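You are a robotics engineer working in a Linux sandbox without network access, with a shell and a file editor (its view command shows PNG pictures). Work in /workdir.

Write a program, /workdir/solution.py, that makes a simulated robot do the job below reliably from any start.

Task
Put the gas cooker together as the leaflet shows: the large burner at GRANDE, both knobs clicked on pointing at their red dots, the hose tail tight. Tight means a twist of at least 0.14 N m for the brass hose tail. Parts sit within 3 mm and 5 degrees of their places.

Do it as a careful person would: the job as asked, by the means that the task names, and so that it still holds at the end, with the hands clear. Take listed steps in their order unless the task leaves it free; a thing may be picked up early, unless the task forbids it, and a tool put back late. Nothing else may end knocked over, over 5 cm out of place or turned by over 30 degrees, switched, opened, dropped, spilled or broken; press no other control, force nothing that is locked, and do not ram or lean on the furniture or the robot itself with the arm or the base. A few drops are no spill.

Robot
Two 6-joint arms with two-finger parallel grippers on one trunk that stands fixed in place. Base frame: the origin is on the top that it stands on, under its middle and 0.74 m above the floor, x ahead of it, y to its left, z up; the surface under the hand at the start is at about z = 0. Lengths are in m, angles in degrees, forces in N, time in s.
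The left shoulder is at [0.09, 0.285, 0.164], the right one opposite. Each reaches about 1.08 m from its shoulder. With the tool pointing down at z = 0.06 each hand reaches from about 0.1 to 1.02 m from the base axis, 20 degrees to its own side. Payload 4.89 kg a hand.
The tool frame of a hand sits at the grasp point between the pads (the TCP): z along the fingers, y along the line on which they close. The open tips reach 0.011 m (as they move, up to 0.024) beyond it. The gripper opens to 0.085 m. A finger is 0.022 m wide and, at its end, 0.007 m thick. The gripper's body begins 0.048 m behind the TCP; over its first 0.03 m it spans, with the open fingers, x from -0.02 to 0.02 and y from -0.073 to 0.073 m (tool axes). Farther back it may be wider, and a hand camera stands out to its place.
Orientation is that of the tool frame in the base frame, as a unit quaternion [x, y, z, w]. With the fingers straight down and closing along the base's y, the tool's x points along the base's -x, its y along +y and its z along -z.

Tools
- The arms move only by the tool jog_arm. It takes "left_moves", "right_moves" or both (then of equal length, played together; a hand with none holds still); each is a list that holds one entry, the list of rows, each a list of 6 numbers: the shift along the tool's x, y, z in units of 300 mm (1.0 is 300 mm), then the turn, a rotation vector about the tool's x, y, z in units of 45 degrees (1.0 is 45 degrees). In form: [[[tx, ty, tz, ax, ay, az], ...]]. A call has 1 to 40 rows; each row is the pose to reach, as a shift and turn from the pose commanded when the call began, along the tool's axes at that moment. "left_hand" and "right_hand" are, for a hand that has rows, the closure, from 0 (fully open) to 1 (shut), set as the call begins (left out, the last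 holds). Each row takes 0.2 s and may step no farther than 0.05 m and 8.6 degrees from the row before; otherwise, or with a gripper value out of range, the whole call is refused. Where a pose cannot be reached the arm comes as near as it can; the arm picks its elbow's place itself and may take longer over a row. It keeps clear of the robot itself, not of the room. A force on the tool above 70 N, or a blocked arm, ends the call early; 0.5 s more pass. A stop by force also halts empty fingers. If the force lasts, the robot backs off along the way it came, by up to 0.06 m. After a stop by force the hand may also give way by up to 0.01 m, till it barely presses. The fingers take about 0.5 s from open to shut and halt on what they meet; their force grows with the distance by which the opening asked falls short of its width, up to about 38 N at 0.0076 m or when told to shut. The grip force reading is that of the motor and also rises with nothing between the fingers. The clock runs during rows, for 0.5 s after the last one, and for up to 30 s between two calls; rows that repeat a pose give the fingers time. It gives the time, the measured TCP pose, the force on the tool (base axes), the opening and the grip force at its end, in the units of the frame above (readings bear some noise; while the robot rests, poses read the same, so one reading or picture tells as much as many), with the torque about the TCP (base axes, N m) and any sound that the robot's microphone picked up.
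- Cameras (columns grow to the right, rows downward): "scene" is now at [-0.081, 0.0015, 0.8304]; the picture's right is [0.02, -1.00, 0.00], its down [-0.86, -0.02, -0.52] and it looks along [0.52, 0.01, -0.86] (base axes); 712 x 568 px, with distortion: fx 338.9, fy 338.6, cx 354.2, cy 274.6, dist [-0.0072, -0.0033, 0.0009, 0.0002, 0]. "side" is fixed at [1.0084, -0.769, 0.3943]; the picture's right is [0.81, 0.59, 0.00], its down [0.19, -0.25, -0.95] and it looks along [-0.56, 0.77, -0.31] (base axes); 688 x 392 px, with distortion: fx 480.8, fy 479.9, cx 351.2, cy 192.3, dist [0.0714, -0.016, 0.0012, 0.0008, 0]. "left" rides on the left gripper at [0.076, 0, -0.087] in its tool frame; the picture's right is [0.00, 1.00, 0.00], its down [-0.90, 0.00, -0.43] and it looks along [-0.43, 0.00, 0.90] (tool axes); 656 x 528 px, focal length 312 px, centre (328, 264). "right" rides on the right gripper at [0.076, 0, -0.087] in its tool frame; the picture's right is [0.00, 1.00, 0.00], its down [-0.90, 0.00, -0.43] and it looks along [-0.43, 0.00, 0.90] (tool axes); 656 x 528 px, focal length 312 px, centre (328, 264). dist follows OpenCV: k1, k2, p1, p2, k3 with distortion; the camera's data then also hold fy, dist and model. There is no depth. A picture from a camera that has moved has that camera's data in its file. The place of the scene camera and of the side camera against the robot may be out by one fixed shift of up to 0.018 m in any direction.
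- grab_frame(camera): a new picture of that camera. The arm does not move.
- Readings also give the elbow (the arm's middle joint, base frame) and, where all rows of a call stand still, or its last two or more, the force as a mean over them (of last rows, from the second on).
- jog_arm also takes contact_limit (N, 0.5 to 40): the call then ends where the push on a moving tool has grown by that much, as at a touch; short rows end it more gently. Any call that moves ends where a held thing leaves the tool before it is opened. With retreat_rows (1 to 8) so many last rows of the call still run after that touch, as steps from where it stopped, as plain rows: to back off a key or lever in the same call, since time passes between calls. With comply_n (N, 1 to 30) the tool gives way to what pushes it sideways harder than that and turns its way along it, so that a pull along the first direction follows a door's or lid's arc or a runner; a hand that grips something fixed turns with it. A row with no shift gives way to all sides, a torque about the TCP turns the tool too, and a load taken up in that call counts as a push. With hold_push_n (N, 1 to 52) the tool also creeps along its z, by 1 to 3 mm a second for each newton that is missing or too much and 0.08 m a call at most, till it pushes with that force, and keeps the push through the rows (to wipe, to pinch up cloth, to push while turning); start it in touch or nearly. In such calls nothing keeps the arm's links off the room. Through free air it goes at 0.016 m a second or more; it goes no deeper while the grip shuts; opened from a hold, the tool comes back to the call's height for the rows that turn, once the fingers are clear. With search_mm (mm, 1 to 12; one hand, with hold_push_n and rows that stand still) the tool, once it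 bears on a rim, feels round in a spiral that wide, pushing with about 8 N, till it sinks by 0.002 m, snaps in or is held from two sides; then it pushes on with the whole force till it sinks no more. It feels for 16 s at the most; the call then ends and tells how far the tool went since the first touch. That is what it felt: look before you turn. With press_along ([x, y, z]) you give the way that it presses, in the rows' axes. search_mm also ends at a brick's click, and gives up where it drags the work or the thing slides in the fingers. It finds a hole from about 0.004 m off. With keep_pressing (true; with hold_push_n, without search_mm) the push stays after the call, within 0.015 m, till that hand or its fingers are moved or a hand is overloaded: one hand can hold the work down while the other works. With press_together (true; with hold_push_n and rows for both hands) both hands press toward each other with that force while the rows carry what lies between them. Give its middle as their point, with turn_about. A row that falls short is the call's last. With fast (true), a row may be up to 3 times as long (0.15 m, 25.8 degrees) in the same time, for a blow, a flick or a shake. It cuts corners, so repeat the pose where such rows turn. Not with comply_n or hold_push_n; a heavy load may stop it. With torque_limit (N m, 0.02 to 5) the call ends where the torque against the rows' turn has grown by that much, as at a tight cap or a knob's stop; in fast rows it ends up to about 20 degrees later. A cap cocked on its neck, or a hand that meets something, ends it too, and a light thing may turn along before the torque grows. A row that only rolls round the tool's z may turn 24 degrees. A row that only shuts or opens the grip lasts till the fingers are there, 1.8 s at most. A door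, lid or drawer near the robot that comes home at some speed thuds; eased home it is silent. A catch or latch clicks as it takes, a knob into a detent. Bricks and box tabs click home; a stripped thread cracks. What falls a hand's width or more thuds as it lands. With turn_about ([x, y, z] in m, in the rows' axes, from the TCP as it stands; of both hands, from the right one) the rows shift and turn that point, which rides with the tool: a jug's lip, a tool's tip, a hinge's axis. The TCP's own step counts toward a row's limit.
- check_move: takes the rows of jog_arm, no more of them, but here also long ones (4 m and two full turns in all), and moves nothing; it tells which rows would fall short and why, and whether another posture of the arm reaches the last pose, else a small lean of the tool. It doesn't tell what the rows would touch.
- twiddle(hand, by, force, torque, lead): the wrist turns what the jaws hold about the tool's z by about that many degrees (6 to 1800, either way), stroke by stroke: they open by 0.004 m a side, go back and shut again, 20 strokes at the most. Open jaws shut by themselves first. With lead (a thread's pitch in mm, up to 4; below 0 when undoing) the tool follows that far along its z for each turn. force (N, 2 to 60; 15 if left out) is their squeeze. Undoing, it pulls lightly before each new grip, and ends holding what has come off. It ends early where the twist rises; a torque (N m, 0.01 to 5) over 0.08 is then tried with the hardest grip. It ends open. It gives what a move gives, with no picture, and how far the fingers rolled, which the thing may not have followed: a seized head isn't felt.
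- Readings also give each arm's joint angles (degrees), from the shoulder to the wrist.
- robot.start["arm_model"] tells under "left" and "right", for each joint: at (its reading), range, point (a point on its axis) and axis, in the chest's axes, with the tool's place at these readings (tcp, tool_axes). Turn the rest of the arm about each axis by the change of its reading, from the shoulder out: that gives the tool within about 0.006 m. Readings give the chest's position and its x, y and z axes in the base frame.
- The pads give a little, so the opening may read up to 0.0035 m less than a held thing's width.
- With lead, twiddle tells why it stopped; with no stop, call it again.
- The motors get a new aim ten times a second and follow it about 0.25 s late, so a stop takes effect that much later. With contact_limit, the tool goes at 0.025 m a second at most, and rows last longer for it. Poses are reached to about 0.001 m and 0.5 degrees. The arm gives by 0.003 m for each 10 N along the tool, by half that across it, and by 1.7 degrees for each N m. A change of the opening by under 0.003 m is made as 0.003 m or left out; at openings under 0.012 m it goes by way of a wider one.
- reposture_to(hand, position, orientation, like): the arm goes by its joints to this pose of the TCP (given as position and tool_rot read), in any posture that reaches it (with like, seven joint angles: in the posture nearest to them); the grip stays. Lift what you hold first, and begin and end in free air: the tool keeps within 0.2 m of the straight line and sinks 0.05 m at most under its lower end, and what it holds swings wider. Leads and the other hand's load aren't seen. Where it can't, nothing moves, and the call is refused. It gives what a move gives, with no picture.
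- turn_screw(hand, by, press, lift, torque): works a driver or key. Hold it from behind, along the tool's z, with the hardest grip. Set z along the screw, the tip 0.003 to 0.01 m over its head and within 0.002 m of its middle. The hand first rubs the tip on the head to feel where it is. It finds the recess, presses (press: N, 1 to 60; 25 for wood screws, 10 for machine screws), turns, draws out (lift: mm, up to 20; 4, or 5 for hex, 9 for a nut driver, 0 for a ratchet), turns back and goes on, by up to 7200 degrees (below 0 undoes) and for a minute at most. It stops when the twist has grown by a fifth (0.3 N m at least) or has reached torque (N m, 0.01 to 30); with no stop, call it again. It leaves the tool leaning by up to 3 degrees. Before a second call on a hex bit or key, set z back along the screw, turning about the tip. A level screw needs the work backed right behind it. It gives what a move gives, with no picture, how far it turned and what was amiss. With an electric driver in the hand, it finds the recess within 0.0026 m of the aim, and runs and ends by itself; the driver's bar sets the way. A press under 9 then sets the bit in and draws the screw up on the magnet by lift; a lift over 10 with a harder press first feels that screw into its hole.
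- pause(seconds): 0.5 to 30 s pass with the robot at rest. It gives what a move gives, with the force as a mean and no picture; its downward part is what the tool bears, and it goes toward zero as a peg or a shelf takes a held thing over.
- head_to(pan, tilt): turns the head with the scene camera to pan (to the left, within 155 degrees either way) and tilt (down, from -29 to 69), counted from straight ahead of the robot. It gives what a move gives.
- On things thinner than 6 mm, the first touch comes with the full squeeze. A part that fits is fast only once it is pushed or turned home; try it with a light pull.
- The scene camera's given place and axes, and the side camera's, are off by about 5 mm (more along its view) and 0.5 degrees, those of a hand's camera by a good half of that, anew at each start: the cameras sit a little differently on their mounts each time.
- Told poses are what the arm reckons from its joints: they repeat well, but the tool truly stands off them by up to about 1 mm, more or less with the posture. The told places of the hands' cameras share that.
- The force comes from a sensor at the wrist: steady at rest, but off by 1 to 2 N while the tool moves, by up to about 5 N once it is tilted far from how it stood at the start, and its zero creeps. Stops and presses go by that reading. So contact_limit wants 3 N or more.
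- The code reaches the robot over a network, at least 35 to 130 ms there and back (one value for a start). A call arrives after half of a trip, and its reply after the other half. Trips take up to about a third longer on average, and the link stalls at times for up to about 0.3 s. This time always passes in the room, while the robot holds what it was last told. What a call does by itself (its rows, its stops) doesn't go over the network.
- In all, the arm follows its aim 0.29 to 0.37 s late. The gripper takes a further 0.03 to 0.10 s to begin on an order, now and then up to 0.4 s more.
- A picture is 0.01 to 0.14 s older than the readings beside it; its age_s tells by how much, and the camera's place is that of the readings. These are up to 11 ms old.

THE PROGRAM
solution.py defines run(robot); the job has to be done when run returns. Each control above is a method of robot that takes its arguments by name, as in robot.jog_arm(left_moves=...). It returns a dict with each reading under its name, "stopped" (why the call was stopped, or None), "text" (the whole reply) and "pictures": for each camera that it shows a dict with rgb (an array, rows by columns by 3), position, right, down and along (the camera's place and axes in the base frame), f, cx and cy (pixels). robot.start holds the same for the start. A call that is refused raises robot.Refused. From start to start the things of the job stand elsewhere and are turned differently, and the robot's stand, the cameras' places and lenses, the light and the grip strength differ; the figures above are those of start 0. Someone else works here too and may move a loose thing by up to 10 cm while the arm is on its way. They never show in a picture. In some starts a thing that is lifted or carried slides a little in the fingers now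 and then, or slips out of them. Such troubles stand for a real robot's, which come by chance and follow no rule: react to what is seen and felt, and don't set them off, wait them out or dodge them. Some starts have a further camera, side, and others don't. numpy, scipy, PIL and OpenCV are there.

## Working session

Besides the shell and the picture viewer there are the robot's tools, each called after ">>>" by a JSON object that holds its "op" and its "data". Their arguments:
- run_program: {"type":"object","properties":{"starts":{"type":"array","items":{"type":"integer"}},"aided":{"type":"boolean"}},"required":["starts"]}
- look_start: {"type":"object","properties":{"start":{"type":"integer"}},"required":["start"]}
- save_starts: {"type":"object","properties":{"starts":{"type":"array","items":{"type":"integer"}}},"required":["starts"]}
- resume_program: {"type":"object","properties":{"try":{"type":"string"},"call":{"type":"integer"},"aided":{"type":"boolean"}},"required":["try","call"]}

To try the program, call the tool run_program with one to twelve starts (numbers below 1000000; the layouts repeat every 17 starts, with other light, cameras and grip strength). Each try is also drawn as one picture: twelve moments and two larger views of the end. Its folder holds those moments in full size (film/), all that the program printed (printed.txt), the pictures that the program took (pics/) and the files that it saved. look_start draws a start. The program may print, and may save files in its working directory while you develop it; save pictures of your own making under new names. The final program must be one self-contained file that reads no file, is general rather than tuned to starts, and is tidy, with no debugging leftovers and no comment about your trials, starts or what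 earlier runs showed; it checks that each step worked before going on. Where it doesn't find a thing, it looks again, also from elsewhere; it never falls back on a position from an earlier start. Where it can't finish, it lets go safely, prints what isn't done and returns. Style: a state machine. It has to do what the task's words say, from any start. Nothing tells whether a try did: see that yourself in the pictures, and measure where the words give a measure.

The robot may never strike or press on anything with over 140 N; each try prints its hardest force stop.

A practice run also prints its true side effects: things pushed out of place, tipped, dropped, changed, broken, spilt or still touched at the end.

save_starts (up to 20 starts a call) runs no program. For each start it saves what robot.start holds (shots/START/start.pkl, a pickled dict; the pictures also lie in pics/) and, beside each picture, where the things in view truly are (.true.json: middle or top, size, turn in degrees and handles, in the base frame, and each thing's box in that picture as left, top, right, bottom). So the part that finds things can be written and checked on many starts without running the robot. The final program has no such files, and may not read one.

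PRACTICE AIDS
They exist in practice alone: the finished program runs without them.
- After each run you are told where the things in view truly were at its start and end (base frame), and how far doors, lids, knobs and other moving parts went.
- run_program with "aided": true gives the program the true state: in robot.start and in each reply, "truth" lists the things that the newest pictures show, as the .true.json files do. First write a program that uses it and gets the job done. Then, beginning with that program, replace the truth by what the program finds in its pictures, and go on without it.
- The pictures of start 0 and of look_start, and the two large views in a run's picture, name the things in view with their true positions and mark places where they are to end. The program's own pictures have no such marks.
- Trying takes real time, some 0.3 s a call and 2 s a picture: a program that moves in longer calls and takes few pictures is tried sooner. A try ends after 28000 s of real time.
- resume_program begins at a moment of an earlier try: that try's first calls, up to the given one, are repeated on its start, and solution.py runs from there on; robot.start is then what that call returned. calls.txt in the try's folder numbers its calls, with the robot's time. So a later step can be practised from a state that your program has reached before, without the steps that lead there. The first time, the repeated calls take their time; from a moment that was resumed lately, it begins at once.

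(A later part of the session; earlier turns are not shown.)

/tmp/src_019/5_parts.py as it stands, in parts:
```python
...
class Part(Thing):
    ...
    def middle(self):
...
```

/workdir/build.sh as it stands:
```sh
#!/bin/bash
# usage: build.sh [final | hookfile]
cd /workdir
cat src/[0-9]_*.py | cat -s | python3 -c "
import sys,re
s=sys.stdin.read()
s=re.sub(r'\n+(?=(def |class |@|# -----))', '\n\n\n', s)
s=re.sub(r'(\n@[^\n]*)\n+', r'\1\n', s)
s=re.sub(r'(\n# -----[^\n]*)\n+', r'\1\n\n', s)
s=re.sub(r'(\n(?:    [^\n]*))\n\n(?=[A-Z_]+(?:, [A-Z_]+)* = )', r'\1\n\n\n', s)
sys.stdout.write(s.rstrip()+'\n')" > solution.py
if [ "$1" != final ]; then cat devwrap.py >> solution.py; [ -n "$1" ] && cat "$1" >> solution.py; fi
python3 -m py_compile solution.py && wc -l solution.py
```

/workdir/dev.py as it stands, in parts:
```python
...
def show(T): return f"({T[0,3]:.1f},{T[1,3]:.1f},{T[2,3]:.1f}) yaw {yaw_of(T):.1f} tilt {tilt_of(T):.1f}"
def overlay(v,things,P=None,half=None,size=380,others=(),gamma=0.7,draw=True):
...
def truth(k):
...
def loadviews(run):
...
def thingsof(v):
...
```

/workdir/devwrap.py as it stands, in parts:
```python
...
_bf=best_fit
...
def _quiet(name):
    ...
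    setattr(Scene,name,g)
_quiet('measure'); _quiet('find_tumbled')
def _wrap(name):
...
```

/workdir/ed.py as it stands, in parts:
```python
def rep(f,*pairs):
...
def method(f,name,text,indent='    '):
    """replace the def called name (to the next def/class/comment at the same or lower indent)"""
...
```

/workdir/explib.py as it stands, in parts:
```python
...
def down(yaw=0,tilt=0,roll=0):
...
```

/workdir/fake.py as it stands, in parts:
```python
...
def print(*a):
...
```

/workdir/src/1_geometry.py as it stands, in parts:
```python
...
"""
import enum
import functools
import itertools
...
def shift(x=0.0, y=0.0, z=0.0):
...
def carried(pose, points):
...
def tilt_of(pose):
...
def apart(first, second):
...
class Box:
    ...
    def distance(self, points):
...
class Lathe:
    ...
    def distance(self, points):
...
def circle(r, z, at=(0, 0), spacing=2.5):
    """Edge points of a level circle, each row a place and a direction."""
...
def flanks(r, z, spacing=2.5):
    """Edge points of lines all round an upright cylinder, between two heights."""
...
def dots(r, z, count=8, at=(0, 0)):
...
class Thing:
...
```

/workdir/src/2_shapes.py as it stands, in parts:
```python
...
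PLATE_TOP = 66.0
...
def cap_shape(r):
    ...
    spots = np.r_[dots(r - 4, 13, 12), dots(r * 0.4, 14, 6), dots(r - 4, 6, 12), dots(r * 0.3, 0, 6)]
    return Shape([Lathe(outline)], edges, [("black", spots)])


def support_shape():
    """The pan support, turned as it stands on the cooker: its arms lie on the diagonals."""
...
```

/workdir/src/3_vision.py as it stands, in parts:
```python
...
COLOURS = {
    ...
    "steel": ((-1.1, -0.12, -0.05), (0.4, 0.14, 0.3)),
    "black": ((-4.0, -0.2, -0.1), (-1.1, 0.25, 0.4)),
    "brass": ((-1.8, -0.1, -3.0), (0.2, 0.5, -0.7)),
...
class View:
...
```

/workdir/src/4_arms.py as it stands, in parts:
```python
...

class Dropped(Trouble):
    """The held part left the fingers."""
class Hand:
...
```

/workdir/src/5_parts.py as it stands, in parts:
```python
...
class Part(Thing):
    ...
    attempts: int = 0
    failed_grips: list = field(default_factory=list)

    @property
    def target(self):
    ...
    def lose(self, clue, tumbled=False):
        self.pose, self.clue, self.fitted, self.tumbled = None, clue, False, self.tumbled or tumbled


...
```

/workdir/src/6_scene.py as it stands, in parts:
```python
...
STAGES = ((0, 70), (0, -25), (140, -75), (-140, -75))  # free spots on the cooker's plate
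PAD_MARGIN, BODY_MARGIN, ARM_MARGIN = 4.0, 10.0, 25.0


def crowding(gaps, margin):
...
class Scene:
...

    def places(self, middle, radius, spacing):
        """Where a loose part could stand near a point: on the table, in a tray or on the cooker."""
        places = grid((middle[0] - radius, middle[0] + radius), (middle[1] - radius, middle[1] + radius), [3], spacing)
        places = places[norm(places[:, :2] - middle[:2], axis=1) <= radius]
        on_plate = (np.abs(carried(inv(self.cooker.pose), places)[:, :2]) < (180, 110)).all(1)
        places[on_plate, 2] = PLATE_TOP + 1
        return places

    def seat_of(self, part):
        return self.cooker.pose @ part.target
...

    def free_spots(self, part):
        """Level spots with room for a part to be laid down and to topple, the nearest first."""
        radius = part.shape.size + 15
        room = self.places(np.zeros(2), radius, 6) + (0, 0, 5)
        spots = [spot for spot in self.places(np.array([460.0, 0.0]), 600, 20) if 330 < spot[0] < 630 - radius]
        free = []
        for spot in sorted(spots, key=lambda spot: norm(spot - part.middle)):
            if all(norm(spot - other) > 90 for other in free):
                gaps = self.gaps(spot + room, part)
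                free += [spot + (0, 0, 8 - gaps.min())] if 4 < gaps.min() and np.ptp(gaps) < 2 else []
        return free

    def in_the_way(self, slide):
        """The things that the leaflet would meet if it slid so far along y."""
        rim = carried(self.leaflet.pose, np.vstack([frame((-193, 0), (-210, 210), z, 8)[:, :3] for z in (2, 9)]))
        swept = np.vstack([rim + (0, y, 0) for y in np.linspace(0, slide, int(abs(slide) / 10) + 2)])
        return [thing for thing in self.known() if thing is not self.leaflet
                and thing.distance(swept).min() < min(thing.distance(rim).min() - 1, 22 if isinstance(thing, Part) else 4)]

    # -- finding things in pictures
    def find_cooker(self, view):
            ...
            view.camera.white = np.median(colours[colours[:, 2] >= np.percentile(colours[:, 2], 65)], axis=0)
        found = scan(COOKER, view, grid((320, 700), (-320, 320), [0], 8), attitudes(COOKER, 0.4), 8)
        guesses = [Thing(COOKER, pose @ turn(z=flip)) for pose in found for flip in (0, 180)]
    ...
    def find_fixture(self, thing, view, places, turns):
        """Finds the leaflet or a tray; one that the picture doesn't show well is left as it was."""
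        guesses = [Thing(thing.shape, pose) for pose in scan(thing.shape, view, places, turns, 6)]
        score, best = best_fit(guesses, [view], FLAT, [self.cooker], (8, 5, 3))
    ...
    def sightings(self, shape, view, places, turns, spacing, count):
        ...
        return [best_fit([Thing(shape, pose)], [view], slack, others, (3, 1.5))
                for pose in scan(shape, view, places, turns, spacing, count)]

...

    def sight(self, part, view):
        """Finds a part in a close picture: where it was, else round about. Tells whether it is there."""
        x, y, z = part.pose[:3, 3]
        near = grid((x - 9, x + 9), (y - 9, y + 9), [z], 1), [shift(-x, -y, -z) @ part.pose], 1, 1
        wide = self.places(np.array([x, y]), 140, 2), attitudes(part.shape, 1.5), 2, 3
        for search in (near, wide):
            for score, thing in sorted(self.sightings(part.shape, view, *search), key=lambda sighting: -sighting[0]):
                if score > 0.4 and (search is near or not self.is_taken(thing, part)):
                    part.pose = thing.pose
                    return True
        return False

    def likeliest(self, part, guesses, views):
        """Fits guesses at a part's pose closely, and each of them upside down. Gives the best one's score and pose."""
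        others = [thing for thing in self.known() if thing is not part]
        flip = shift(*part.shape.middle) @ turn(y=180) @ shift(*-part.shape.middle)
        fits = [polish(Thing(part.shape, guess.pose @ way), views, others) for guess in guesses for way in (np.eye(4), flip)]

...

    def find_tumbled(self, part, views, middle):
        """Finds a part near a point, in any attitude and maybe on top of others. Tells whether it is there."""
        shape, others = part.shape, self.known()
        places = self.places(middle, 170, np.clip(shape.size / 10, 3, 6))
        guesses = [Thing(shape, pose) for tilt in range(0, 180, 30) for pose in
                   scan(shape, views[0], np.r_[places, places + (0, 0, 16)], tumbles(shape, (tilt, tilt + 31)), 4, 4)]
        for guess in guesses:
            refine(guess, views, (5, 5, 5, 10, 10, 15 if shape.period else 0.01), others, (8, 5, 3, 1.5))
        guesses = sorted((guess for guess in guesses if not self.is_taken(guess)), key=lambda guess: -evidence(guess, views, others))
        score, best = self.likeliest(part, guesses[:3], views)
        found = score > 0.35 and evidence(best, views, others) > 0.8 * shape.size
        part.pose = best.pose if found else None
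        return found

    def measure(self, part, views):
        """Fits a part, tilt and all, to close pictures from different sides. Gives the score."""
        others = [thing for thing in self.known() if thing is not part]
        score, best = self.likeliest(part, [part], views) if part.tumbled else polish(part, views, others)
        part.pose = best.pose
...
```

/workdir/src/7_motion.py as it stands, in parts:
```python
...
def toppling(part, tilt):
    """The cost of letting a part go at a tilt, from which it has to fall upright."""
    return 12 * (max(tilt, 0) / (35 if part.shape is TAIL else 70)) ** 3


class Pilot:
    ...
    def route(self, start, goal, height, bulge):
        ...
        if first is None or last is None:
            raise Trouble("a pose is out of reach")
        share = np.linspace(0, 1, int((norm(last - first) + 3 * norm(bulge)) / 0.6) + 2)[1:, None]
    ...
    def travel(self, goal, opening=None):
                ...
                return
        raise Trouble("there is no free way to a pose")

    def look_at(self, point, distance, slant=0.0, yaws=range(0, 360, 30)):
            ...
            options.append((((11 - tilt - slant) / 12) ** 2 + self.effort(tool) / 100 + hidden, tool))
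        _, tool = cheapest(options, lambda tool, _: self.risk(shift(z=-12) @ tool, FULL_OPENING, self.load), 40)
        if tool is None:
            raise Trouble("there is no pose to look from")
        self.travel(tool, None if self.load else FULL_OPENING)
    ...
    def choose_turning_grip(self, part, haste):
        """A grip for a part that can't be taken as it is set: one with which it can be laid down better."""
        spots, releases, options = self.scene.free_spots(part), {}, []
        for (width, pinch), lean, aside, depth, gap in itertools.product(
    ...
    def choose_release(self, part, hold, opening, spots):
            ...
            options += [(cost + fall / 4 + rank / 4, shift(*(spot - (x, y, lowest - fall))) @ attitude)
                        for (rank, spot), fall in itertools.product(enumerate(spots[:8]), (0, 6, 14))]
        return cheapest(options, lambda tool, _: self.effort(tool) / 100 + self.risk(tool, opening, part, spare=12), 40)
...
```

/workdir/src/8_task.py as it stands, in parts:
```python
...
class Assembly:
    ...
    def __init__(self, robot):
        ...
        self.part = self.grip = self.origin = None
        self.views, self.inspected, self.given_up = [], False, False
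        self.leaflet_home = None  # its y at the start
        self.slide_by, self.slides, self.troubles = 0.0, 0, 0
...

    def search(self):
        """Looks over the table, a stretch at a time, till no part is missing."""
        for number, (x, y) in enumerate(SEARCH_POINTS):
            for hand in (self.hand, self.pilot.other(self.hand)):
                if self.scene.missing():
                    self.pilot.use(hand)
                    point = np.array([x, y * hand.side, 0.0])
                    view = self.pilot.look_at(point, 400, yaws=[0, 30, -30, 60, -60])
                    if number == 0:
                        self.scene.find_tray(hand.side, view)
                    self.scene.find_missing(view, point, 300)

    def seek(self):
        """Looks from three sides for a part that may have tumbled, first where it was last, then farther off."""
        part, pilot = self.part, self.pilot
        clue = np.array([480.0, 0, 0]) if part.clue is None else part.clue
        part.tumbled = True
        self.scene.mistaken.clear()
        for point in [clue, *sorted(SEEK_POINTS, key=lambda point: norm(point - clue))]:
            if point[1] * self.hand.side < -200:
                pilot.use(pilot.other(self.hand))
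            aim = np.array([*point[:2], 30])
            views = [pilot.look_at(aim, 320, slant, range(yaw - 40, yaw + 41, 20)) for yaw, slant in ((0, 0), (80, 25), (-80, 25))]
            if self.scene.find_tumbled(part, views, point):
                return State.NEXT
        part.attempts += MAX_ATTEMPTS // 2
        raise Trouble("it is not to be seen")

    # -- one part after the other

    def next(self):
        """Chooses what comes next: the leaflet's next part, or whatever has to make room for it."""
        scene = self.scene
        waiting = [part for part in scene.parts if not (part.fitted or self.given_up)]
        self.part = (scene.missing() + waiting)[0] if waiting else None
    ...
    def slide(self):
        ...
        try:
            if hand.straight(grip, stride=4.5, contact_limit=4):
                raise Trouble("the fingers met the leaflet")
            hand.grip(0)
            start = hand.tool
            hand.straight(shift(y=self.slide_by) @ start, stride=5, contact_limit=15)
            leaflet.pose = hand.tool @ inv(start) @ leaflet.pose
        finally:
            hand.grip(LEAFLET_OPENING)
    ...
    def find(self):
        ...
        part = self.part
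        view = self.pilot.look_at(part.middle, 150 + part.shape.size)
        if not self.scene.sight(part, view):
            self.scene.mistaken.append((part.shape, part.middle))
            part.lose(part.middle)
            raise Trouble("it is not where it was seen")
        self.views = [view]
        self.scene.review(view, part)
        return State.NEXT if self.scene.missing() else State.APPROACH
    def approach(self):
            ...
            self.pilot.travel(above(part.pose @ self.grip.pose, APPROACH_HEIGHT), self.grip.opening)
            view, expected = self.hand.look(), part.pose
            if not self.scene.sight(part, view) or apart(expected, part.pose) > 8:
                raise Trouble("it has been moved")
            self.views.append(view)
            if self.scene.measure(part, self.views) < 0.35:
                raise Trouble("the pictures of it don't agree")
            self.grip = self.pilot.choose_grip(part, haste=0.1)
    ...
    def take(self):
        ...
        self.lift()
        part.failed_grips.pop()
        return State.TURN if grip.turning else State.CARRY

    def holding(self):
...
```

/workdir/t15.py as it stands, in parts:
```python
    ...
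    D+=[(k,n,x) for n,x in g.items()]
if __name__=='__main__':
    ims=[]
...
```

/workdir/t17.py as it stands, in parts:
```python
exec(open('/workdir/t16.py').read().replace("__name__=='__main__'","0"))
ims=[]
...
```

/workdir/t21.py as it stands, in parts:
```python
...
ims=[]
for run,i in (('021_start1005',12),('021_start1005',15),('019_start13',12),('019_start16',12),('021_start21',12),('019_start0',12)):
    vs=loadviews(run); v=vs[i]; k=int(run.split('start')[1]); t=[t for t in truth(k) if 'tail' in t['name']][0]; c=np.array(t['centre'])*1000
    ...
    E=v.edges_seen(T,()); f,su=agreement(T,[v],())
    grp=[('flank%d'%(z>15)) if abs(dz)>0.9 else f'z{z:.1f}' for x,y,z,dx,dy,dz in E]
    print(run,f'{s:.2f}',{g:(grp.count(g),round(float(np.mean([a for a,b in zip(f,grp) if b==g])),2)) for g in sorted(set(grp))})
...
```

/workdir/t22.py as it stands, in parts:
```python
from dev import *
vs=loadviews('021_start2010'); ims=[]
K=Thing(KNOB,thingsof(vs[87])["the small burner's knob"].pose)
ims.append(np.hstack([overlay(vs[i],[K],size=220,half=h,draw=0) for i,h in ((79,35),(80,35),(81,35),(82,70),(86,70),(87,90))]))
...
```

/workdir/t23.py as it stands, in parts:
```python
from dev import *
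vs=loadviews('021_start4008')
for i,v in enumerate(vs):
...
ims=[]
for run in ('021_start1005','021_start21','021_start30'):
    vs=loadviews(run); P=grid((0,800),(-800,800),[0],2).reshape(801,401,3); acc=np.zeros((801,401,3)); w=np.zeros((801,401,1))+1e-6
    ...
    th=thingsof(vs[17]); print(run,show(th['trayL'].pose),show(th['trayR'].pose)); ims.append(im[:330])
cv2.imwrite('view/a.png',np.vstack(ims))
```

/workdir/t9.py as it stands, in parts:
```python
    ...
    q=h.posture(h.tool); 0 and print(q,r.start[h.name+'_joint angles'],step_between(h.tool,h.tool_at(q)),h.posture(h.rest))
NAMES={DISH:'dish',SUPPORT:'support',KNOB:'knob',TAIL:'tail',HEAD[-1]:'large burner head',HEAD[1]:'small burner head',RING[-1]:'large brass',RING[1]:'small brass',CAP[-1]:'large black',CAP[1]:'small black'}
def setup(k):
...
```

```bash
cd /workdir && cp -r src /tmp/src_021 && cp tumbled.pkl tumbled_ref.pkl && python3 - <<'E'
from ed import *
method('3_vision.py','scan','''
def scores(shape, view, places, attitudes, spacing, count):
    """How well a picture shows a shape in each attitude at each place; edges count only where the colours suit."""
    eye = view.pose[:3, 3] - places.mean(0)
    blur = float(np.clip(np.round(0.6 * spacing * view.focal / norm(eye)), 1, 4))
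    looks = [features(Thing(shape, attitude), eye) for attitude in attitudes]
    colour = np.array([colour_scores(spots, view, places) for _, spots in looks])
    least = max(0.15, np.sort(colour, axis=None)[-min(colour.size, 6000 * count)])
    score = np.zeros_like(colour)
    for k, (edges, _) in enumerate(looks):
        kept = colour[k] >= least
        if kept.any():
            score[k, kept] = np.sqrt(colour[k, kept]) * edge_scores(edges, view, places[kept], blur)
    return score


def scan(shape, views, places, attitudes, spacing, count=1):
    """The best distinct poses of a shape among all pairs of places (so far apart) and attitudes."""
    score, poses = sum(scores(shape, view, places, attitudes, spacing, count) for view in views), []
    while len(poses) < count and score.max() > 0:
        k, n = np.unravel_index(score.argmax(), score.shape)
        poses.append(shift(*places[n]) @ attitudes[k])
        score[:, norm(places[:, :2] - places[n, :2], axis=1) < 0.6 * shape.size] = 0
    return poses
''',indent='')
rep('6_scene.py','scan(COOKER, view,','scan(COOKER, [view],','scan(thing.shape, view,','scan(thing.shape, [view],','scan(shape, view, places, turns','scan(shape, [view], places, turns')
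rep('2_shapes.py','''[("black", spots)])


def support''','''[("black", spots)], outline=np.r_[flanks(r, (6, 12), 2), flanks(r - 12, (0, 6), 2)])


def support''')
method('5_parts.py','tumbles','''
def tumbles(shape, tilts, coarseness=1):
    """Attitudes of a shape between two tilts, each with its middle over the origin and its lowest point at z = 0."""
    spacing, poses = coarseness * np.clip(np.degrees(11 / shape.size), 10, 15), []
    for tilt in np.arange(*tilts, spacing):
        for x, y, _ in dots(tilt, 0, int(360 * np.sin(np.radians(tilt)) / spacing) + 1):
            for attitude in attitudes(shape, 0.5 / coarseness):
                pose = turn(x, y) @ attitude @ shift(*-shape.middle)
                poses.append(shift(z=-carried(pose, shape.hull)[:, 2].min()) @ pose)
    return poses
''',indent='')
method('6_scene.py','likeliest','''
    def belief(self, thing, views, without):
        """The evidence for a pose, made less where the thing would reach into others."""
        sunk = min(self.gaps(carried(thing.pose, thing.shape.hull), without).min() + 2, 0)
        return evidence(thing, views, [other for other in self.known() if other is not without]) / (1 + (sunk / 4) ** 2)

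    def likeliest(self, part, guesses, views):
        """Fits guesses at a part's pose closely, and each of them upside down. Gives the best one's score and pose."""
        others = [thing for thing in self.known() if thing is not part]
        flip = shift(*part.shape.middle) @ turn(y=180) @ shift(*-part.shape.middle)
        fits = [polish(Thing(part.shape, guess.pose @ way), views, others) for guess in guesses for way in (np.eye(4), flip)]
        return max(fits, key=lambda fit: self.belief(fit[1], views, part), default=(0.0, None))
''')
method('6_scene.py','find_tumbled','''
    def find_tumbled(self, part, views, middle):
        """Finds a part near a point, in any attitude and maybe on top of others. Tells whether it is there."""
        shape = part.shape
        places = self.places(middle, 170, np.clip(shape.size / 8, 4, 7))
        rough = scan(shape, views, np.r_[places, places + (0, 0, 16)], tumbles(shape, (0, 181), 2), 7, 4)
        near = [self.places(carried(pose, shape.middle), 8 + shape.size / 6, np.clip(shape.size / 12, 2, 5)) + (0, 0, z)
                for pose in rough for z in (0, 8, 16)]
        guesses = [Thing(shape, pose) for tilt in range(0, 180, 30) if rough
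                   for pose in scan(shape, views, np.vstack(near), tumbles(shape, (tilt, tilt + 31)), 4, 3)]
        for guess in guesses:
            refine(guess, views, (5, 5, 5, 10, 10, 15 if shape.period else 0.01), self.known(), (8, 5, 3, 1.5))
        guesses = sorted((guess for guess in guesses if not self.is_taken(guess)), key=lambda guess: -self.belief(guess, views, part))
        score, best = self.likeliest(part, guesses[:3], views)
        if score > 0.3 and self.belief(best, views, part) > 0.8 * shape.size:
            part.pose, part.views = best.pose, views
        return part.pose is not None
''')
method('6_scene.py','places','''
    def places(self, middle, radius, spacing):
        """Where a loose part could stand near a point: on the table, in a tray or on the cooker."""
        places = grid((middle[0] - radius, middle[0] + radius), (middle[1] - radius, middle[1] + radius), [3], spacing)
        places = places[(norm(places[:, :2] - middle[:2], axis=1) <= radius) & (places[:, 0] < max(TABLE_END, middle[0]))]
        on_plate = (np.abs(carried(inv(self.cooker.pose), places)[:, :2]) < (180, 110)).all(1)
        places[on_plate, 2] = PLATE_TOP + 1
        return places
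''')
rep('6_scene.py','PAD_MARGIN, BODY_MARGIN, ARM_MARGIN = 4.0, 10.0, 25.0\n','PAD_MARGIN, BODY_MARGIN, ARM_MARGIN = 4.0, 10.0, 25.0\nTABLE_END, TABLE_HALF_WIDTH = 700.0, 630.0\n')
rep('5_parts.py','''    failed_grips: list = field(default_factory=list)
''','''    failed_grips: list = field(default_factory=list)
    views: list = field(default_factory=list)  # the close pictures that show it as it lies now
''')
E
cat > t16.py <<'E'
exec(open('/workdir/t15.py').read().replace("__name__=='__main__'","0"))
import dev
v=loadviews('019_start0'); D.append((0,"the large burner's drip dish",[v[24],v[23]]))
v=loadviews('021_start2010'); D+=[(2010,"the small burner's knob",v[i:i+3]) for i in (79,83)]
v=loadviews('021_start4008'); D+=[(4008,"the large burner cap",v[i:i+3]) for i in (47,50,53,56,59,62)]
v=loadviews('021_start31'); D+=[(31,"the small flame ring",v[42:45])]
def scene_of(v):
    th=thingsof(v); s=Scene(); s.cooker.pose,s.leaflet.pose=th['cooker'].pose,th['leaflet'].pose; s.trays[-1].pose,s.trays[1].pose=th['trayR'].pose,th['trayL'].pose
    for p in s.parts: p.pose=th[p.name].pose if p.name in th else None
    return s
FITS=[]; _bf=dev.polish
def bf(*a,**k):
    r=_bf(*a,**k); FITS.append(r); return r
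dev.polish=bf
RES=pickle.load(open('tumbled_ref.pkl','rb'))
def aim(v):
    d=v.tool[:3,:3]@carried(turn(y=-11),np.array([0,0,1.])); e=v.pose[:3,3]; return e+d*(30-e[2])/d[2]
def work(i):
    k,n,x=D[i]; s=scene_of(x[0]); p=[q for q in s.parts if q.name==n][0]
    mid=p.pose[:3,3] if p.pose is not None else aim(x[0]) if k else np.array([510,-180,0.])
    for kk,nn,_ in D[:i]:
        for q in s.parts:
            if kk==k and q.name==nn and q is not p: q.pose=RES.get((k,nn))
    FITS.clear(); t0=time.time(); p.pose=None; ok=s.find_tumbled(p,x,mid)
    F=sorted([(s.belief(T,x,p),T.pose,sc) for sc,T in FITS],key=lambda f:-f[0])
    if not F: return f'{i} nothing'
    b=F[0][1]; ref=RES.get((k,n)); rest=[f for f in F if norm(f[1][:3,2]-b[:3,2])>0.3 or apart(f[1],b)>6]
    same='' if ref is None else 'ok' if norm(ref[:3,2]-b[:3,2])<0.15 and apart(ref,b)<4 else f'DIFF t{tilt_of(ref):.0f}'
    return f"{i} {n.split()[-1]} {'' if ok else 'NOT'} {F[0][2]:.2f} b{F[0][0]:.0f}/{p.shape.size:.0f} t{tilt_of(b):.0f} {same or carried(b,p.shape.middle).round()} next "+' '.join(f'{f[0]:.0f}/t{tilt_of(f[1]):.0f}' for f in rest[:1])+f' {time.time()-t0:.0f}s'
if __name__=='__main__':
    import multiprocessing as mp; cv2.setNumThreads(1)
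    idx=list(map(int,sys.argv[1:])) or range(len(D))
    with mp.Pool(2) as pool:
        for l in pool.imap(work,idx,1): print(l,flush=True)
E
time python3 t16.py
```

```text
0 support  0.53 b296/85 t8 ok next 7/t123 89s
1 support  0.70 b444/85 t7 ok next 17/t102 93s
2 dish  0.69 b425/53 t8 ok next 104/t165 19s
3 dish NOT 0.25 b62/53 t133 DIFF t8 next 59/t133 16s
4 head  0.81 b276/30 t1 ok next 135/t177 13s
5 head  0.77 b357/35 t1 ok next 173/t179 15s
6 ring  0.82 b385/31 t1 ok next 276/t177 20s
7 cap  0.67 b125/24 t10 ok next 112/t171 14s
8 cap  0.53 b161/31 t168 ok next 156/t12 17s
9 knob  0.51 b121/26 t124 DIFF t42 next 15/t68 34s
10 knob  0.68 b135/26 t177 ok next 29/t7 35s
11 tail  0.53 b97/38 t104 ok next 3/t80 11s
12 support  0.64 b385/85 t8 ok next 15/t145 93s
13 support  0.68 b531/85 t7 ok next -1/t148 90s
14 dish  0.57 b315/53 t5 ok next 59/t53 17s
15 dish  0.68 b410/53 t7 ok next 85/t167 20s
16 head  0.77 b255/30 t0 ok next 126/t174 12s
17 head  0.71 b319/35 t1 ok next 184/t179 14s
18 ring  0.84 b401/31 t2 ok next 279/t177 19s
19 ring  0.79 b243/25 t2 ok next 162/t174 16s
20 cap  0.69 b121/24 t1 ok next 115/t177 15s
21 cap  0.54 b134/31 t13 DIFF t163 next 128/t163 18s
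22 knob  0.70 b143/26 t178 ok next 25/t11 45s
23 knob  0.60 b143/26 t126 ok next 29/t10 37s
24 tail  0.80 b162/38 t105 ok next 20/t78 13s
25 support  0.42 b256/85 t8 ok next 2/t86 89s
26 dish  0.70 b415/53 t8 ok next 115/t132 15s
27 dish  0.70 b419/53 t7 ok next 119/t173 19s
28 head  0.79 b268/30 t0 ok next 117/t173 15s
29 head  0.78 b365/35 t0 ok next 189/t172 15s
30 ring  0.82 b385/31 t1 ok next 266/t176 20s
31 cap  0.65 b118/24 t4 ok next 104/t175 14s
32 cap  0.40 b98/31 t22 ok next 71/t158 17s
33 dish  0.41 b74/53 t70 DIFF t29 next 30/t110 12s
34 knob NOT 0.29 b49/26 t11 [610. 146.  17.] next 45/t126 37s
35 knob  0.48 b99/26 t126 [610. 148.  15.] next 58/t11 37s
36 cap NOT 0.27 b72/31 t100 [ 464. -238.   31.] next 66/t90 19s
37 cap NOT 0.27 b54/31 t90 [ 468. -238.   33.] next 39/t101 20s
Still running in the background as job /tmp/bash_jobs.1000/2f7a2f64140f (pid 5788).
```

```bash
cd /workdir; tail -8 /tmp/bash_jobs.1000/2f7a2f64140f/stdout; cat /tmp/bash_jobs.1000/2f7a2f64140f/stderr | tail -5; cat /tmp/bash_jobs.1000/2f7a2f64140f/rc
```

```text
35 knob  0.48 b99/26 t126 [610. 148.  15.] next 58/t11 37s
36 cap NOT 0.27 b72/31 t100 [ 464. -238.   31.] next 66/t90 19s
37 cap NOT 0.27 b54/31 t90 [ 468. -238.   33.] next 39/t101 20s
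38 cap NOT 0.23 b60/31 t82 [ 471. -238.   31.] next 58/t99 20s
39 cap NOT 0.20 b4/31 t91 [418. -23.  85.] next 0/t95 16s
40 cap NOT 0.14 b12/31 t110 [ 418. -408.   37.] next 9/t96 16s
41 cap NOT 0.21 b17/31 t60 [406. 115.  97.] next 16/t55 18s
42 ring  0.77 b246/25 t177 [414. 256.  10.] next 173/t13 18s

real	10m24.115s
user	19m35.401s
sys	0m2.698s
0
```

```bash
cd /workdir && cat > t24.py <<'E'
exec(open('/workdir/t16.py').read().replace("__name__=='__main__'","0"))
k,n,x=D[36]; s=scene_of(x[0]); p=[q for q in s.parts if q.name==n][0]; O=s.known()
T=Thing(p.shape,shift(463,-238,32)@turn(y=90)@shift(z=-7))
best=max((polish(Thing(p.shape,T.pose@shift(z=7)@turn(y=f)@shift(z=-7)),x,O) for f in (0,180)),key=lambda f:f[0]); T=best[1]
f,su=agreement(T,x,O); print(show(T.pose),best[0],f.mean(),su,len(f))
for v in x:
    E=v.edges_seen(T,O); f,su=agreement(T,[v],O); grp=[('flank%d'%(z>6)) if abs(dz)>0.9 else f'z{z:.1f}' for _,y,z,dx,dy,dz in E]
    print(round(su,2),{g:(grp.count(g),round(float(np.mean([a for a,b in zip(f,grp) if b==g])),2)) for g in sorted(set(grp))})
    P=carried(T.pose,T.shape.spots[0][1]); P=P[v.sees(P,T,O)]; c=sampled(v.image,v.pixels(carried(inv(v.pose),P))[None])[0]; r=np.log((c+4)/(v.camera.white+4)); print(np.percentile(np.c_[r[:,1],r[:,0]-r[:,1],r[:,2]-r[:,1]],[10,50,90],axis=0).T.ravel())
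def ov(v,T,size=330):
    im=overlay(v,[T],size=size,draw=0); P=T.middle; u=v.pixels(carried(inv(v.pose),P)); half=45
    im=overlay(v,[T],P=P,half=half,size=size,draw=0); sc=size/2/half
    for q in v.pixels(carried(inv(v.pose)@T.pose,v.edges_seen(T,O)[:,:3])): cv2.circle(im,tuple(np.round((q-u+half)*sc*16).astype(int).tolist()),14,(0,0,255),-1,cv2.LINE_AA,4)
    return im
cv2.imwrite('view/a.png',np.hstack([ov(v,T) for v in x]))
E
python3 t24.py
```

```text
(473.8,-238.3,31.1) yaw 0.7 tilt 90.0 0.2971926586766819 0.7733952767718237 0.38427007 309
0.63 {'flank0': (12, -0.64), 'flank1': (12, 0.86), 'z0.0': (13, 0.25), 'z12.2': (29, 0.77), 'z5.8': (23, 0.95)}
[-2.37 -1.79 -0.68 -0.44 -0.19 -0.04  0.03  0.06  0.1 ]
0.22 {'flank1': (12, 0.9), 'z0.0': (13, 0.79), 'z12.2': (58, 0.81), 'z5.8': (28, 0.94)}
[-2.36 -1.84 -1.59 -0.8  -0.46 -0.04  0.04  0.07  0.1 ]
0.24 {'flank1': (12, 0.93), 'z0.0': (13, 0.93), 'z12.2': (57, 0.79), 'z5.8': (27, 0.97)}
[-2.3  -1.77 -1.51 -0.73 -0.5  -0.02  0.04  0.07  0.12]
```

View /workdir/view/a.png

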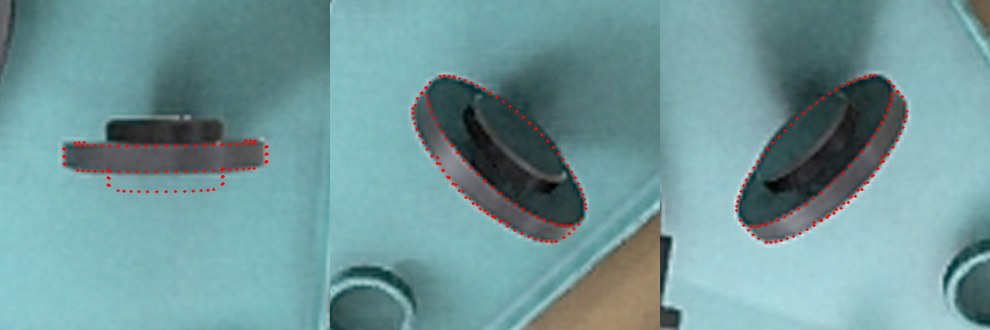

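```bash
cd /workdir && python3 - <<'E'
from ed import *
rep('6_scene.py','''        flip = shift(*part.shape.middle) @ turn(y=180) @ shift(*-part.shape.middle)
''','''        x, y, z = part.shape.hull.T
        flip = shift(z=2 * np.average(z, weights=(x * x + y * y) ** 2)) @ turn(y=180)
''','''tumbles(shape, (0, 181), 2), 7, 4)''','''tumbles(shape, (0, 181), 2 if shape.period else 1), 5, 4)''',
'''        score, best = self.likeliest(part, guesses[:3], views)
        if score > 0.3 and self.belief(best, views, part) > 0.8 * shape.size:
''','''        best = self.likeliest(part, guesses[:3], views)
        if best and self.belief(best, views, part) > 1.2 * shape.size:
''','''Gives the best one's score and pose."""''','''Gives the best one."""''',
'''        fits = [polish(Thing(part.shape, guess.pose @ way), views, others) for guess in guesses for way in (np.eye(4), flip)]
        return max(fits, key=lambda fit: self.belief(fit[1], views, part), default=(0.0, None))
''','''        fits = [polish(Thing(part.shape, guess.pose @ way), views, others)[1] for guess in guesses for way in (np.eye(4), flip)]
        return max(fits, key=lambda fit: self.belief(fit, views, part), default=None)
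''','''        for guess in guesses:
            refine(guess, views, (5, 5, 5, 10, 10, 15''','''        guesses += [Thing(shape, pose) for pose in rough]
        for guess in guesses:
            refine(guess, views, (5, 5, 5, 10, 10, 15''')
E
timeout 570 python3 t16.py 3 33 34 35 36 37 38 39 41 7 8 20 21 31 32 9 10 22 23 11 24 14
```

```text
3 dish  0.66 b402/53 t8 ok next 10/t158 27s
33 dish  0.69 b82/53 t29 ok next 20/t143 18s
34 knob  0.29 b49/26 t12 [610. 146.  17.] next 46/t179 41s
35 knob  0.48 b99/26 t126 [610. 148.  15.] next 58/t11 41s
36 cap  0.27 b72/31 t100 [ 464. -238.   31.] next 71/t90 24s
37 cap  0.27 b55/31 t90 [ 468. -238.   33.] next 42/t74 24s
38 cap  0.23 b60/31 t82 [ 471. -238.   31.] next 58/t99 24s
39 cap NOT 0.20 b15/31 t88 [421. -19.  90.] next 6/t94 21s
41 cap NOT 0.21 b14/31 t72 [412.  99. 106.] next 12/t57 23s
7 cap  0.67 b125/24 t10 ok next 115/t170 19s
8 cap  0.53 b161/31 t168 ok next 156/t12 22s
20 cap  0.69 b122/24 t1 ok next 113/t177 19s
21 cap  0.54 b135/31 t13 DIFF t163 next 128/t163 24s
31 cap  0.66 b118/24 t3 ok next 105/t177 19s
32 cap  0.40 b98/31 t22 ok next 71/t158 22s
9 knob  0.51 b121/26 t124 DIFF t42 next 13/t27 38s
10 knob  0.68 b133/26 t177 ok next 25/t10 36s
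22 knob  0.70 b144/26 t178 ok next 25/t12 45s
23 knob  0.60 b143/26 t126 ok next 26/t35 38s
11 tail  0.54 b101/38 t104 ok next 22/t12 14s
24 tail  0.80 b162/38 t105 ok next 20/t75 17s
14 dish  0.57 b315/53 t5 ok next 56/t53 23s
```

```bash
cd /workdir && cat > t25.py <<'E'
from dev import *
import sys,multiprocessing as mp
cv2.setNumThreads(1)
NM={CAP[-1]:'large black',CAP[1]:'small black',KNOB:'knob',SUPPORT:'support'}
def work(arg):
    run,lo=arg; COLOURS['black']=((-4.0,lo,-0.1),(-1.1,0.25,0.4))
    vs=loadviews(run); S=[v for v in vs if v.rec['state'].startswith('SURVEY')][12:16]; th=thingsof(vs[min(len(vs)-1,vs.index(S[-1])+1)]); k=int(run.split('start')[1]); tr=truth(k)
    s=Scene(); s.cooker.pose,s.leaflet.pose=th['cooker'].pose,th['leaflet'].pose; s.trays[-1].pose,s.trays[1].pose=th['trayR'].pose,th['trayL'].pose
    out=f'{run[4:]} {lo}'
    for sh,nm in NM.items():
        best={}; false=0
        for j,v in enumerate(S):
            pl=s.places(np.array([500 if j<2 else 310,340.*(1 if v.rec['hand']=='left' else -1)]),300,3)
            for sc,x in s.sightings(sh,v,pl,attitudes(sh),3,4):
                d=[(norm(x.pose[:2,3]-np.array(t['centre'][:2])*1000),t) for t in tr if 'tray' not in t['name']]; dd,t=min(d,key=lambda e:e[0])
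                if dd<10 and nm in t['name']: key=t['centre'][1]>0; best[key]=max(best.get(key,0),sc)
                elif dd>25: false=max(false,sc)
        out+=f" | {nm[:5]} "+' '.join(f'{b:.2f}' for b in best.values())+f' f{false:.2f}'
    return out
if __name__=='__main__':
    runs=['021_start1005','021_start21','021_start30','019_start12','019_start8','019_start15']
    with mp.Pool(2) as p: print('\n'.join(p.map(work,[(r,lo) for r in runs for lo in (-0.2,-0.7)])))
E
time python3 t25.py
```

```text
start1005 -0.2 | large 0.59 f0.42 | small 0.62 f0.59 | knob 0.60 0.66 f0.26 | suppo 0.62 0.59 f0.11
start1005 -0.7 | large 0.59 f0.36 | small 0.62 f0.59 | knob 0.60 0.66 f0.26 | suppo 0.62 0.60 f0.23
start21 -0.2 | large 0.85 f0.52 | small 0.77 f0.58 | knob 0.72 0.62 f0.26 | suppo 0.66 0.64 f0.19
start21 -0.7 | large 0.85 f0.52 | small 0.77 f0.58 | knob 0.72 0.62 f0.26 | suppo 0.66 0.63 f0.17
start30 -0.2 | large 0.68 f0.32 | small 0.73 f0.36 | knob 0.71 0.70 f0.17 | suppo 0.65 0.63 f0.07
start30 -0.7 | large 0.68 f0.32 | small 0.73 f0.33 | knob 0.71 0.71 f0.17 | suppo 0.65 0.63 f0.11
start12 -0.2 | large 0.68 f0.44 | small 0.86 f0.50 | knob 0.71 0.67 f0.26 | suppo 0.68 0.62 f0.12
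start12 -0.7 | large 0.68 f0.21 | small 0.86 f0.38 | knob 0.71 0.67 f0.26 | suppo 0.68 0.62 f0.12
start8 -0.2 | large 0.83 f0.42 | small 0.57 f0.43 | knob 0.69 0.68 f0.27 | suppo 0.57 0.68 f0.11
start8 -0.7 | large 0.83 f0.32 | small 0.57 f0.43 | knob 0.69 0.68 f0.27 | suppo 0.57 0.68 f0.15
start15 -0.2 | large 0.67 f0.53 | small 0.82 f0.16 | knob 0.73 0.62 f0.22 | suppo 0.63 0.60 f0.07
start15 -0.7 | large 0.67 f0.00 | small 0.82 f0.16 | knob 0.73 0.62 f0.22 | suppo 0.63 0.60 f0.10
real	0m52.768s
user	1m35.337s
sys	0m1.286s
```

```bash
cd /workdir && python3 - <<'E'
from ed import *
rep('1_geometry.py','import enum\n','import contextlib\nimport enum\n')
rep('3_vision.py','"black": ((-4.0, -0.2, -0.1)','"black": ((-4.0, -0.7, -0.1)')
rep('4_arms.py','''class Dropped(Trouble):''','''class NoWay(Trouble):
    """A move was not begun, for want of a free way."""


class Dropped(Trouble):''')
rep('5_parts.py','''        self.pose, self.clue, self.fitted, self.tumbled = None, clue, False, self.tumbled or tumbled
''','''        self.pose, self.clue, self.views = None, clue, []
        self.fitted, self.tumbled = False, self.tumbled or tumbled
''')
method('6_scene.py','free_spots','''
    def free_spots(self, part):
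        """Level spots with room for a part to be laid down and to topple, the nearest and roomiest first."""
        radius = part.shape.size + 15
        trays = [tray for tray in self.trays.values() if tray.pose is not None]
        middle = np.mean([thing.pose[1, 3] for thing in (trays if len(trays) == 2 else [self.cooker])])
        spots = self.places(np.array([460.0, middle]), TABLE_HALF_WIDTH, 20)
        margins = np.c_[spots[:, 0] - 160, TABLE_END - spots[:, 0], TABLE_HALF_WIDTH - np.abs(spots[:, 1] - middle)]
        spots = spots[margins.min(1) > radius + 35]
        around = spots[:, None] + np.r_[dots(70, 25, 12), dots(120, 35, 16)]
        cramped = (self.gaps(around.reshape(-1, 3), part) < 15).reshape(len(spots), -1).mean(1)
        costs = norm(spots - part.middle, axis=1) + 600 * cramped + sum(150 * (tray.distance(spots) < 0) for tray in trays)
        room, free = grid((-radius, radius), (-radius, radius), [8], 6), []
        for spot in spots[costs.argsort()]:
            if len(free) < 8 and all(norm(spot - other) > 80 for other in free):
                gaps = self.gaps(spot + room[norm(room, axis=1) < radius], part)
                free += [spot + (0, 0, 8 - gaps.min())] if 4 < gaps.min() and np.ptp(gaps) < 2 else []
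        return free
''')
method('6_scene.py','find_missing','''
    def taker_of(self, thing):
        """The missing part that a sighting could be, if any."""
        takers = [part for part in self.missing() if part.shape is thing.shape and not self.is_taken(thing)]
        return takers[0] if takers else None

    def find_missing(self, view, middle, radius, least_score):
        """Takes note of the missing parts that a picture shows clearly. Gives the doubtful sightings, the best first."""
        places, doubts = self.places(middle, radius, 3), []
        sightings = [sighting for shape in {part.shape for part in self.missing()}
                     for sighting in self.sightings(shape, view, places, attitudes(shape), 3, 4)]
        for score, thing in sorted(sightings, key=lambda sighting: -sighting[0]):
            part = self.taker_of(thing)
            if part and score > least_score:
                part.pose = thing.pose
            elif part and score > 0.6 * least_score:
                doubts.append(thing)
        return doubts
''')
method('6_scene.py','sight','''
    def sight(self, part, view):
        """Finds a part in a close picture: where it was, else round about. Tells whether it is there."""
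        part.views.append(view)
        if part.tumbled:
            part.pose = self.likeliest(part, [part], part.views[-5:]).pose
            return self.belief(part, [view], part) > 0.25 * part.shape.size
        x, y, z = part.pose[:3, 3]
        near = grid((x - 9, x + 9), (y - 9, y + 9), [z], 1), [shift(-x, -y, -z) @ part.pose], 1, 1
        wide = self.places(np.array([x, y]), 140, 2), attitudes(part.shape, 1.5), 2, 3
        for search in (near, wide):
            for score, thing in sorted(self.sightings(part.shape, view, *search), key=lambda sighting: -sighting[0]):
                if score > 0.4 and (search is near or not self.is_taken(thing, part)):
                    part.pose = thing.pose
                    return True
        return False
''')
method('6_scene.py','measure','''
    def measure(self, part):
        """Fits a part, tilt and all, to its close pictures. Tells whether they agree."""
        score, best = polish(part, part.views[-5:], [thing for thing in self.known() if thing is not part])
        part.pose = best.pose
        return score > (0.2 if part.tumbled else 0.35)
''')
rep('6_scene.py','''    def find_tumbled(self, part, views, middle):''','''    def find_tumbled(self, part, views, middle, radius):''',
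'''        shape = part.shape
        places = self.places(middle, 170,''','''        shape, part.pose = part.shape, None
        places = self.places(middle, radius,''')
rep('7_motion.py','''    """The cost of letting a part go at a tilt, from which it has to fall upright."""
    return 12 * (max(tilt, 0) / (35 if part.shape is TAIL else 70)) ** 3
''','''    """The cost of letting a part go at a tilt; it is at its highest where the part won't fall upright."""
    return min(12 * (max(tilt, 0) / (35 if part.shape is TAIL else 70)) ** 3, 22)
''','''            raise Trouble("a pose is out of reach")''','''            raise NoWay("a pose is out of reach")''',
'raise Trouble("there is no free way to a pose")','raise NoWay("there is no free way to a pose")',
'raise Trouble("there is no pose to look from")','raise NoWay("there is no pose to look from")',
'lambda tool, _: self.risk(shift(z=-12) @ tool, FULL_OPENING, self.load), 40)','lambda tool, _: 2.5 * self.risk(shift(z=-12) @ tool, FULL_OPENING, self.load), 40)',
'enumerate(spots[:8])','enumerate(spots)')
method('8_task.py','search','''
    def search(self):
        """Looks over the table, a stretch at a time, till no part is missing."""
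        for x, y in SEARCH_POINTS:
            for hand in (self.hand, self.pilot.other(self.hand)):
                if self.scene.missing():
                    self.pilot.use(hand)
                    with contextlib.suppress(NoWay):
                        self.look_over(np.array([x, y * hand.side, 0.0]))

    def look_over(self, point):
        """Looks for missing parts round a point, and from nearer at whatever may be one."""
        scene, side = self.scene, self.hand.side
        view = self.pilot.look_at(point, 400, yaws=[0, 30, -30, 60, -60])
        if scene.trays[side].pose is None:
            scene.find_tray(side, view)
        for doubt in scene.find_missing(view, point, 300, 0.6)[:5]:
            if scene.taker_of(doubt):
                scene.find_missing(self.pilot.look_at(doubt.middle, 180 + doubt.shape.size), doubt.middle, 50, 0.45)
            if scene.taker_of(doubt):
                scene.mistaken.append((doubt.shape, doubt.middle))
''')
method('8_task.py','seek','''
    def seek(self):
        """Looks for a part that may have tumbled, first where it was last, then farther off."""
        part = self.part
        clue = np.array([480.0, 0, 0]) if part.clue is None else part.clue
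        part.tumbled = True
        self.scene.mistaken.clear()
        for point in [clue, *sorted(SEEK_POINTS, key=lambda point: norm(point - clue))]:
            with contextlib.suppress(NoWay):
                if self.look_round(np.array([*point[:2], 30]), 320, 170) and self.look_round(part.middle, 180 + part.shape.size, 20):
                    return State.NEXT
        part.attempts += MAX_ATTEMPTS // 2
        raise Trouble("it is not to be seen")

    def look_round(self, point, distance, radius):
        """Looks at a point from three sides. Tells whether the part lies within a radius of it."""
        if point[1] * self.hand.side < -200:
            self.pilot.use(self.pilot.other(self.hand))
        views = [self.pilot.look_at(point, distance, slant, range(yaw - 40, yaw + 41, 20))
                 for yaw, slant in ((0, 0), (80, 25), (-80, 25))]
        return self.scene.find_tumbled(self.part, views, point, radius)
''')
rep('8_task.py','''        view = self.pilot.look_at(part.middle, 150 + part.shape.size)
        if not self.scene.sight(part, view):
''','''        view = self.pilot.look_at(part.middle, 150 + part.shape.size)
        if not part.tumbled:
            part.views.clear()
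        if not self.scene.sight(part, view):
''','''        self.views = [view]
''','','''            view, expected = self.hand.look(), part.pose
            if not self.scene.sight(part, view) or apart(expected, part.pose) > 8:
                raise Trouble("it has been moved")
            self.views.append(view)
            if self.scene.measure(part, self.views) < 0.35:
''','''            expected = part.middle
            if not self.scene.sight(part, self.hand.look()) or norm(part.middle - expected) > 8:
                raise Trouble("it has been moved")
            if not self.scene.measure(part):
''','''        part.failed_grips.pop()
''','''        part.failed_grips.pop()
        part.views, part.tumbled = [], grip.turning
''','''        self.views, self.inspected, self.given_up = [], False, False
''','''        self.inspected = self.given_up = False
''','''            if hand.straight(grip, stride=4.5, contact_limit=4):
                raise Trouble("the fingers met the leaflet")
            hand.grip(0)
            start = hand.tool
            hand.straight(shift(y=self.slide_by) @ start, stride=5, contact_limit=15)
            leaflet.pose = hand.tool @ inv(start) @ leaflet.pose
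''','''            if hand.straight(grip, stride=4.5, contact_limit=6):
                print("the fingers met the leaflet")
            else:
                hand.grip(0)
                start = hand.tool
                hand.straight(shift(y=self.slide_by) @ start, stride=5, contact_limit=15)
                leaflet.pose = hand.tool @ inv(start) @ leaflet.pose
''')
rep('/workdir/t16.py','s.find_tumbled(p,x,mid)','s.find_tumbled(p,x,mid,170)')
rep('/workdir/devwrap.py',"_quiet('measure'); _quiet('find_tumbled')","_quiet('measure'); _quiet('find_tumbled'); _quiet('sight')")
E
grep -n "self.views" src/*.py; (timeout 400 python3 t16.py 34 36 37 38 39 41 21 8 &  timeout 500 python3 t18.py; wait)
```

```text
src/5_parts.py:56:        self.pose, self.clue, self.views = None, clue, []
hose tail (635,266) t105 az0 l: T w23 risk0 slant45 rel5 tilt20 slant40 at[572. 275.  33.] cpu 39
34 knob  0.29 b50/26 t12 [610. 146.  17.] next 50/t126 59s
36 cap  0.67 b178/31 t90 [ 462. -239.   32.] next 152/t90 34s
37 cap  0.59 b142/31 t90 [ 462. -239.   33.] next 87/t90 36s
38 cap  0.69 b229/31 t90 [ 462. -238.   31.] next 192/t90 37s
39 cap NOT 0.20 b15/31 t88 [421. -19.  90.] next 6/t94 32s
hose tail (635,266) t105 az90 l: T w23 risk1 slant33 rel7 tilt15 slant60 at[612. 298.  30.] cpu 37
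41 cap NOT 0.21 b14/31 t72 [412.  99. 106.] next 12/t57 36s
hose tail (635,266) t105 az180 l: T w23 risk0 slant30 rel5 tilt15 slant60 at[608. 296.  30.] cpu 14
21 cap  0.54 b134/31 t13 DIFF t163 next 128/t163 34s
8 cap  0.53 b162/31 t167 ok next 154/t12 23s
hose tail (635,266) t105 az270 l: T w23 risk0 slant21 rel9 tilt20 slant70 at[590. 312.  27.] cpu 26
large burner's knob (605,-280) t180 az0 r: T w32 risk0 slant75 rel12 tilt65 slant40 at[ 441. -359.   28.] cpu 50
large burner's knob (605,-280) t125 az0 r: T w32 risk1 slant52 rel5 tilt45 slant30 at[ 517. -367.   31.] cpu 42
large burner's knob (605,-280) t125 az120 r: T w32 risk0 slant14 rel10 tilt50 slant70 at[ 628. -444.   26.] cpu 42
large burner's knob (605,-280) t60 az40 r: T w32 risk1 slant0 rel3 tilt30 slant30 at[ 518. -367.   28.] cpu 33
large burner cap (251,-292) t180 az0 r: T w56 risk2 slant45 rel13 tilt65 slant70 at[ 250. -390.   24.] cpu 15
large flame ring (443,-285) t180 az0 r: T w54 risk0 slant0 rel23 tilt160 slant20 at[ 528. -390.   29.] cpu 26
large flame ring (443,-285) t100 az0 r: N w54 risk23 slant71 cpu 2
large burner head (525,-285) t180 az0 r: T w54 risk0 slant0 rel23 tilt160 slant20 at[ 528. -391.   30.] cpu 34
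large burner head (525,-285) t60 az0 r: N w54 risk2 slant47 cpu 1
large burner's drip dish (541,-385) t180 az0 r: T w32 risk1 slant45 rel10 tilt55 slant80 at[ 529. -453.   36.] cpu 32
large burner's pan support (405,-404) t180 az0 r: T w6 risk1 slant45 rel9 tilt55 slant80 at[ 446. -338.   49.] cpu 14
large burner's pan support (405,-404) t110 az0 r: N w5 risk9 slant94 cpu 1
```

```bash
cd /workdir && python3 - <<'E'
from ed import *
rep('6_scene.py','spots[:, 0] - 160,','spots[:, 0] - 110,','sum(150 * (tray','sum(400 * (tray')
E
./build.sh hook_tumble.py
```

```text
1947 solution.py
```

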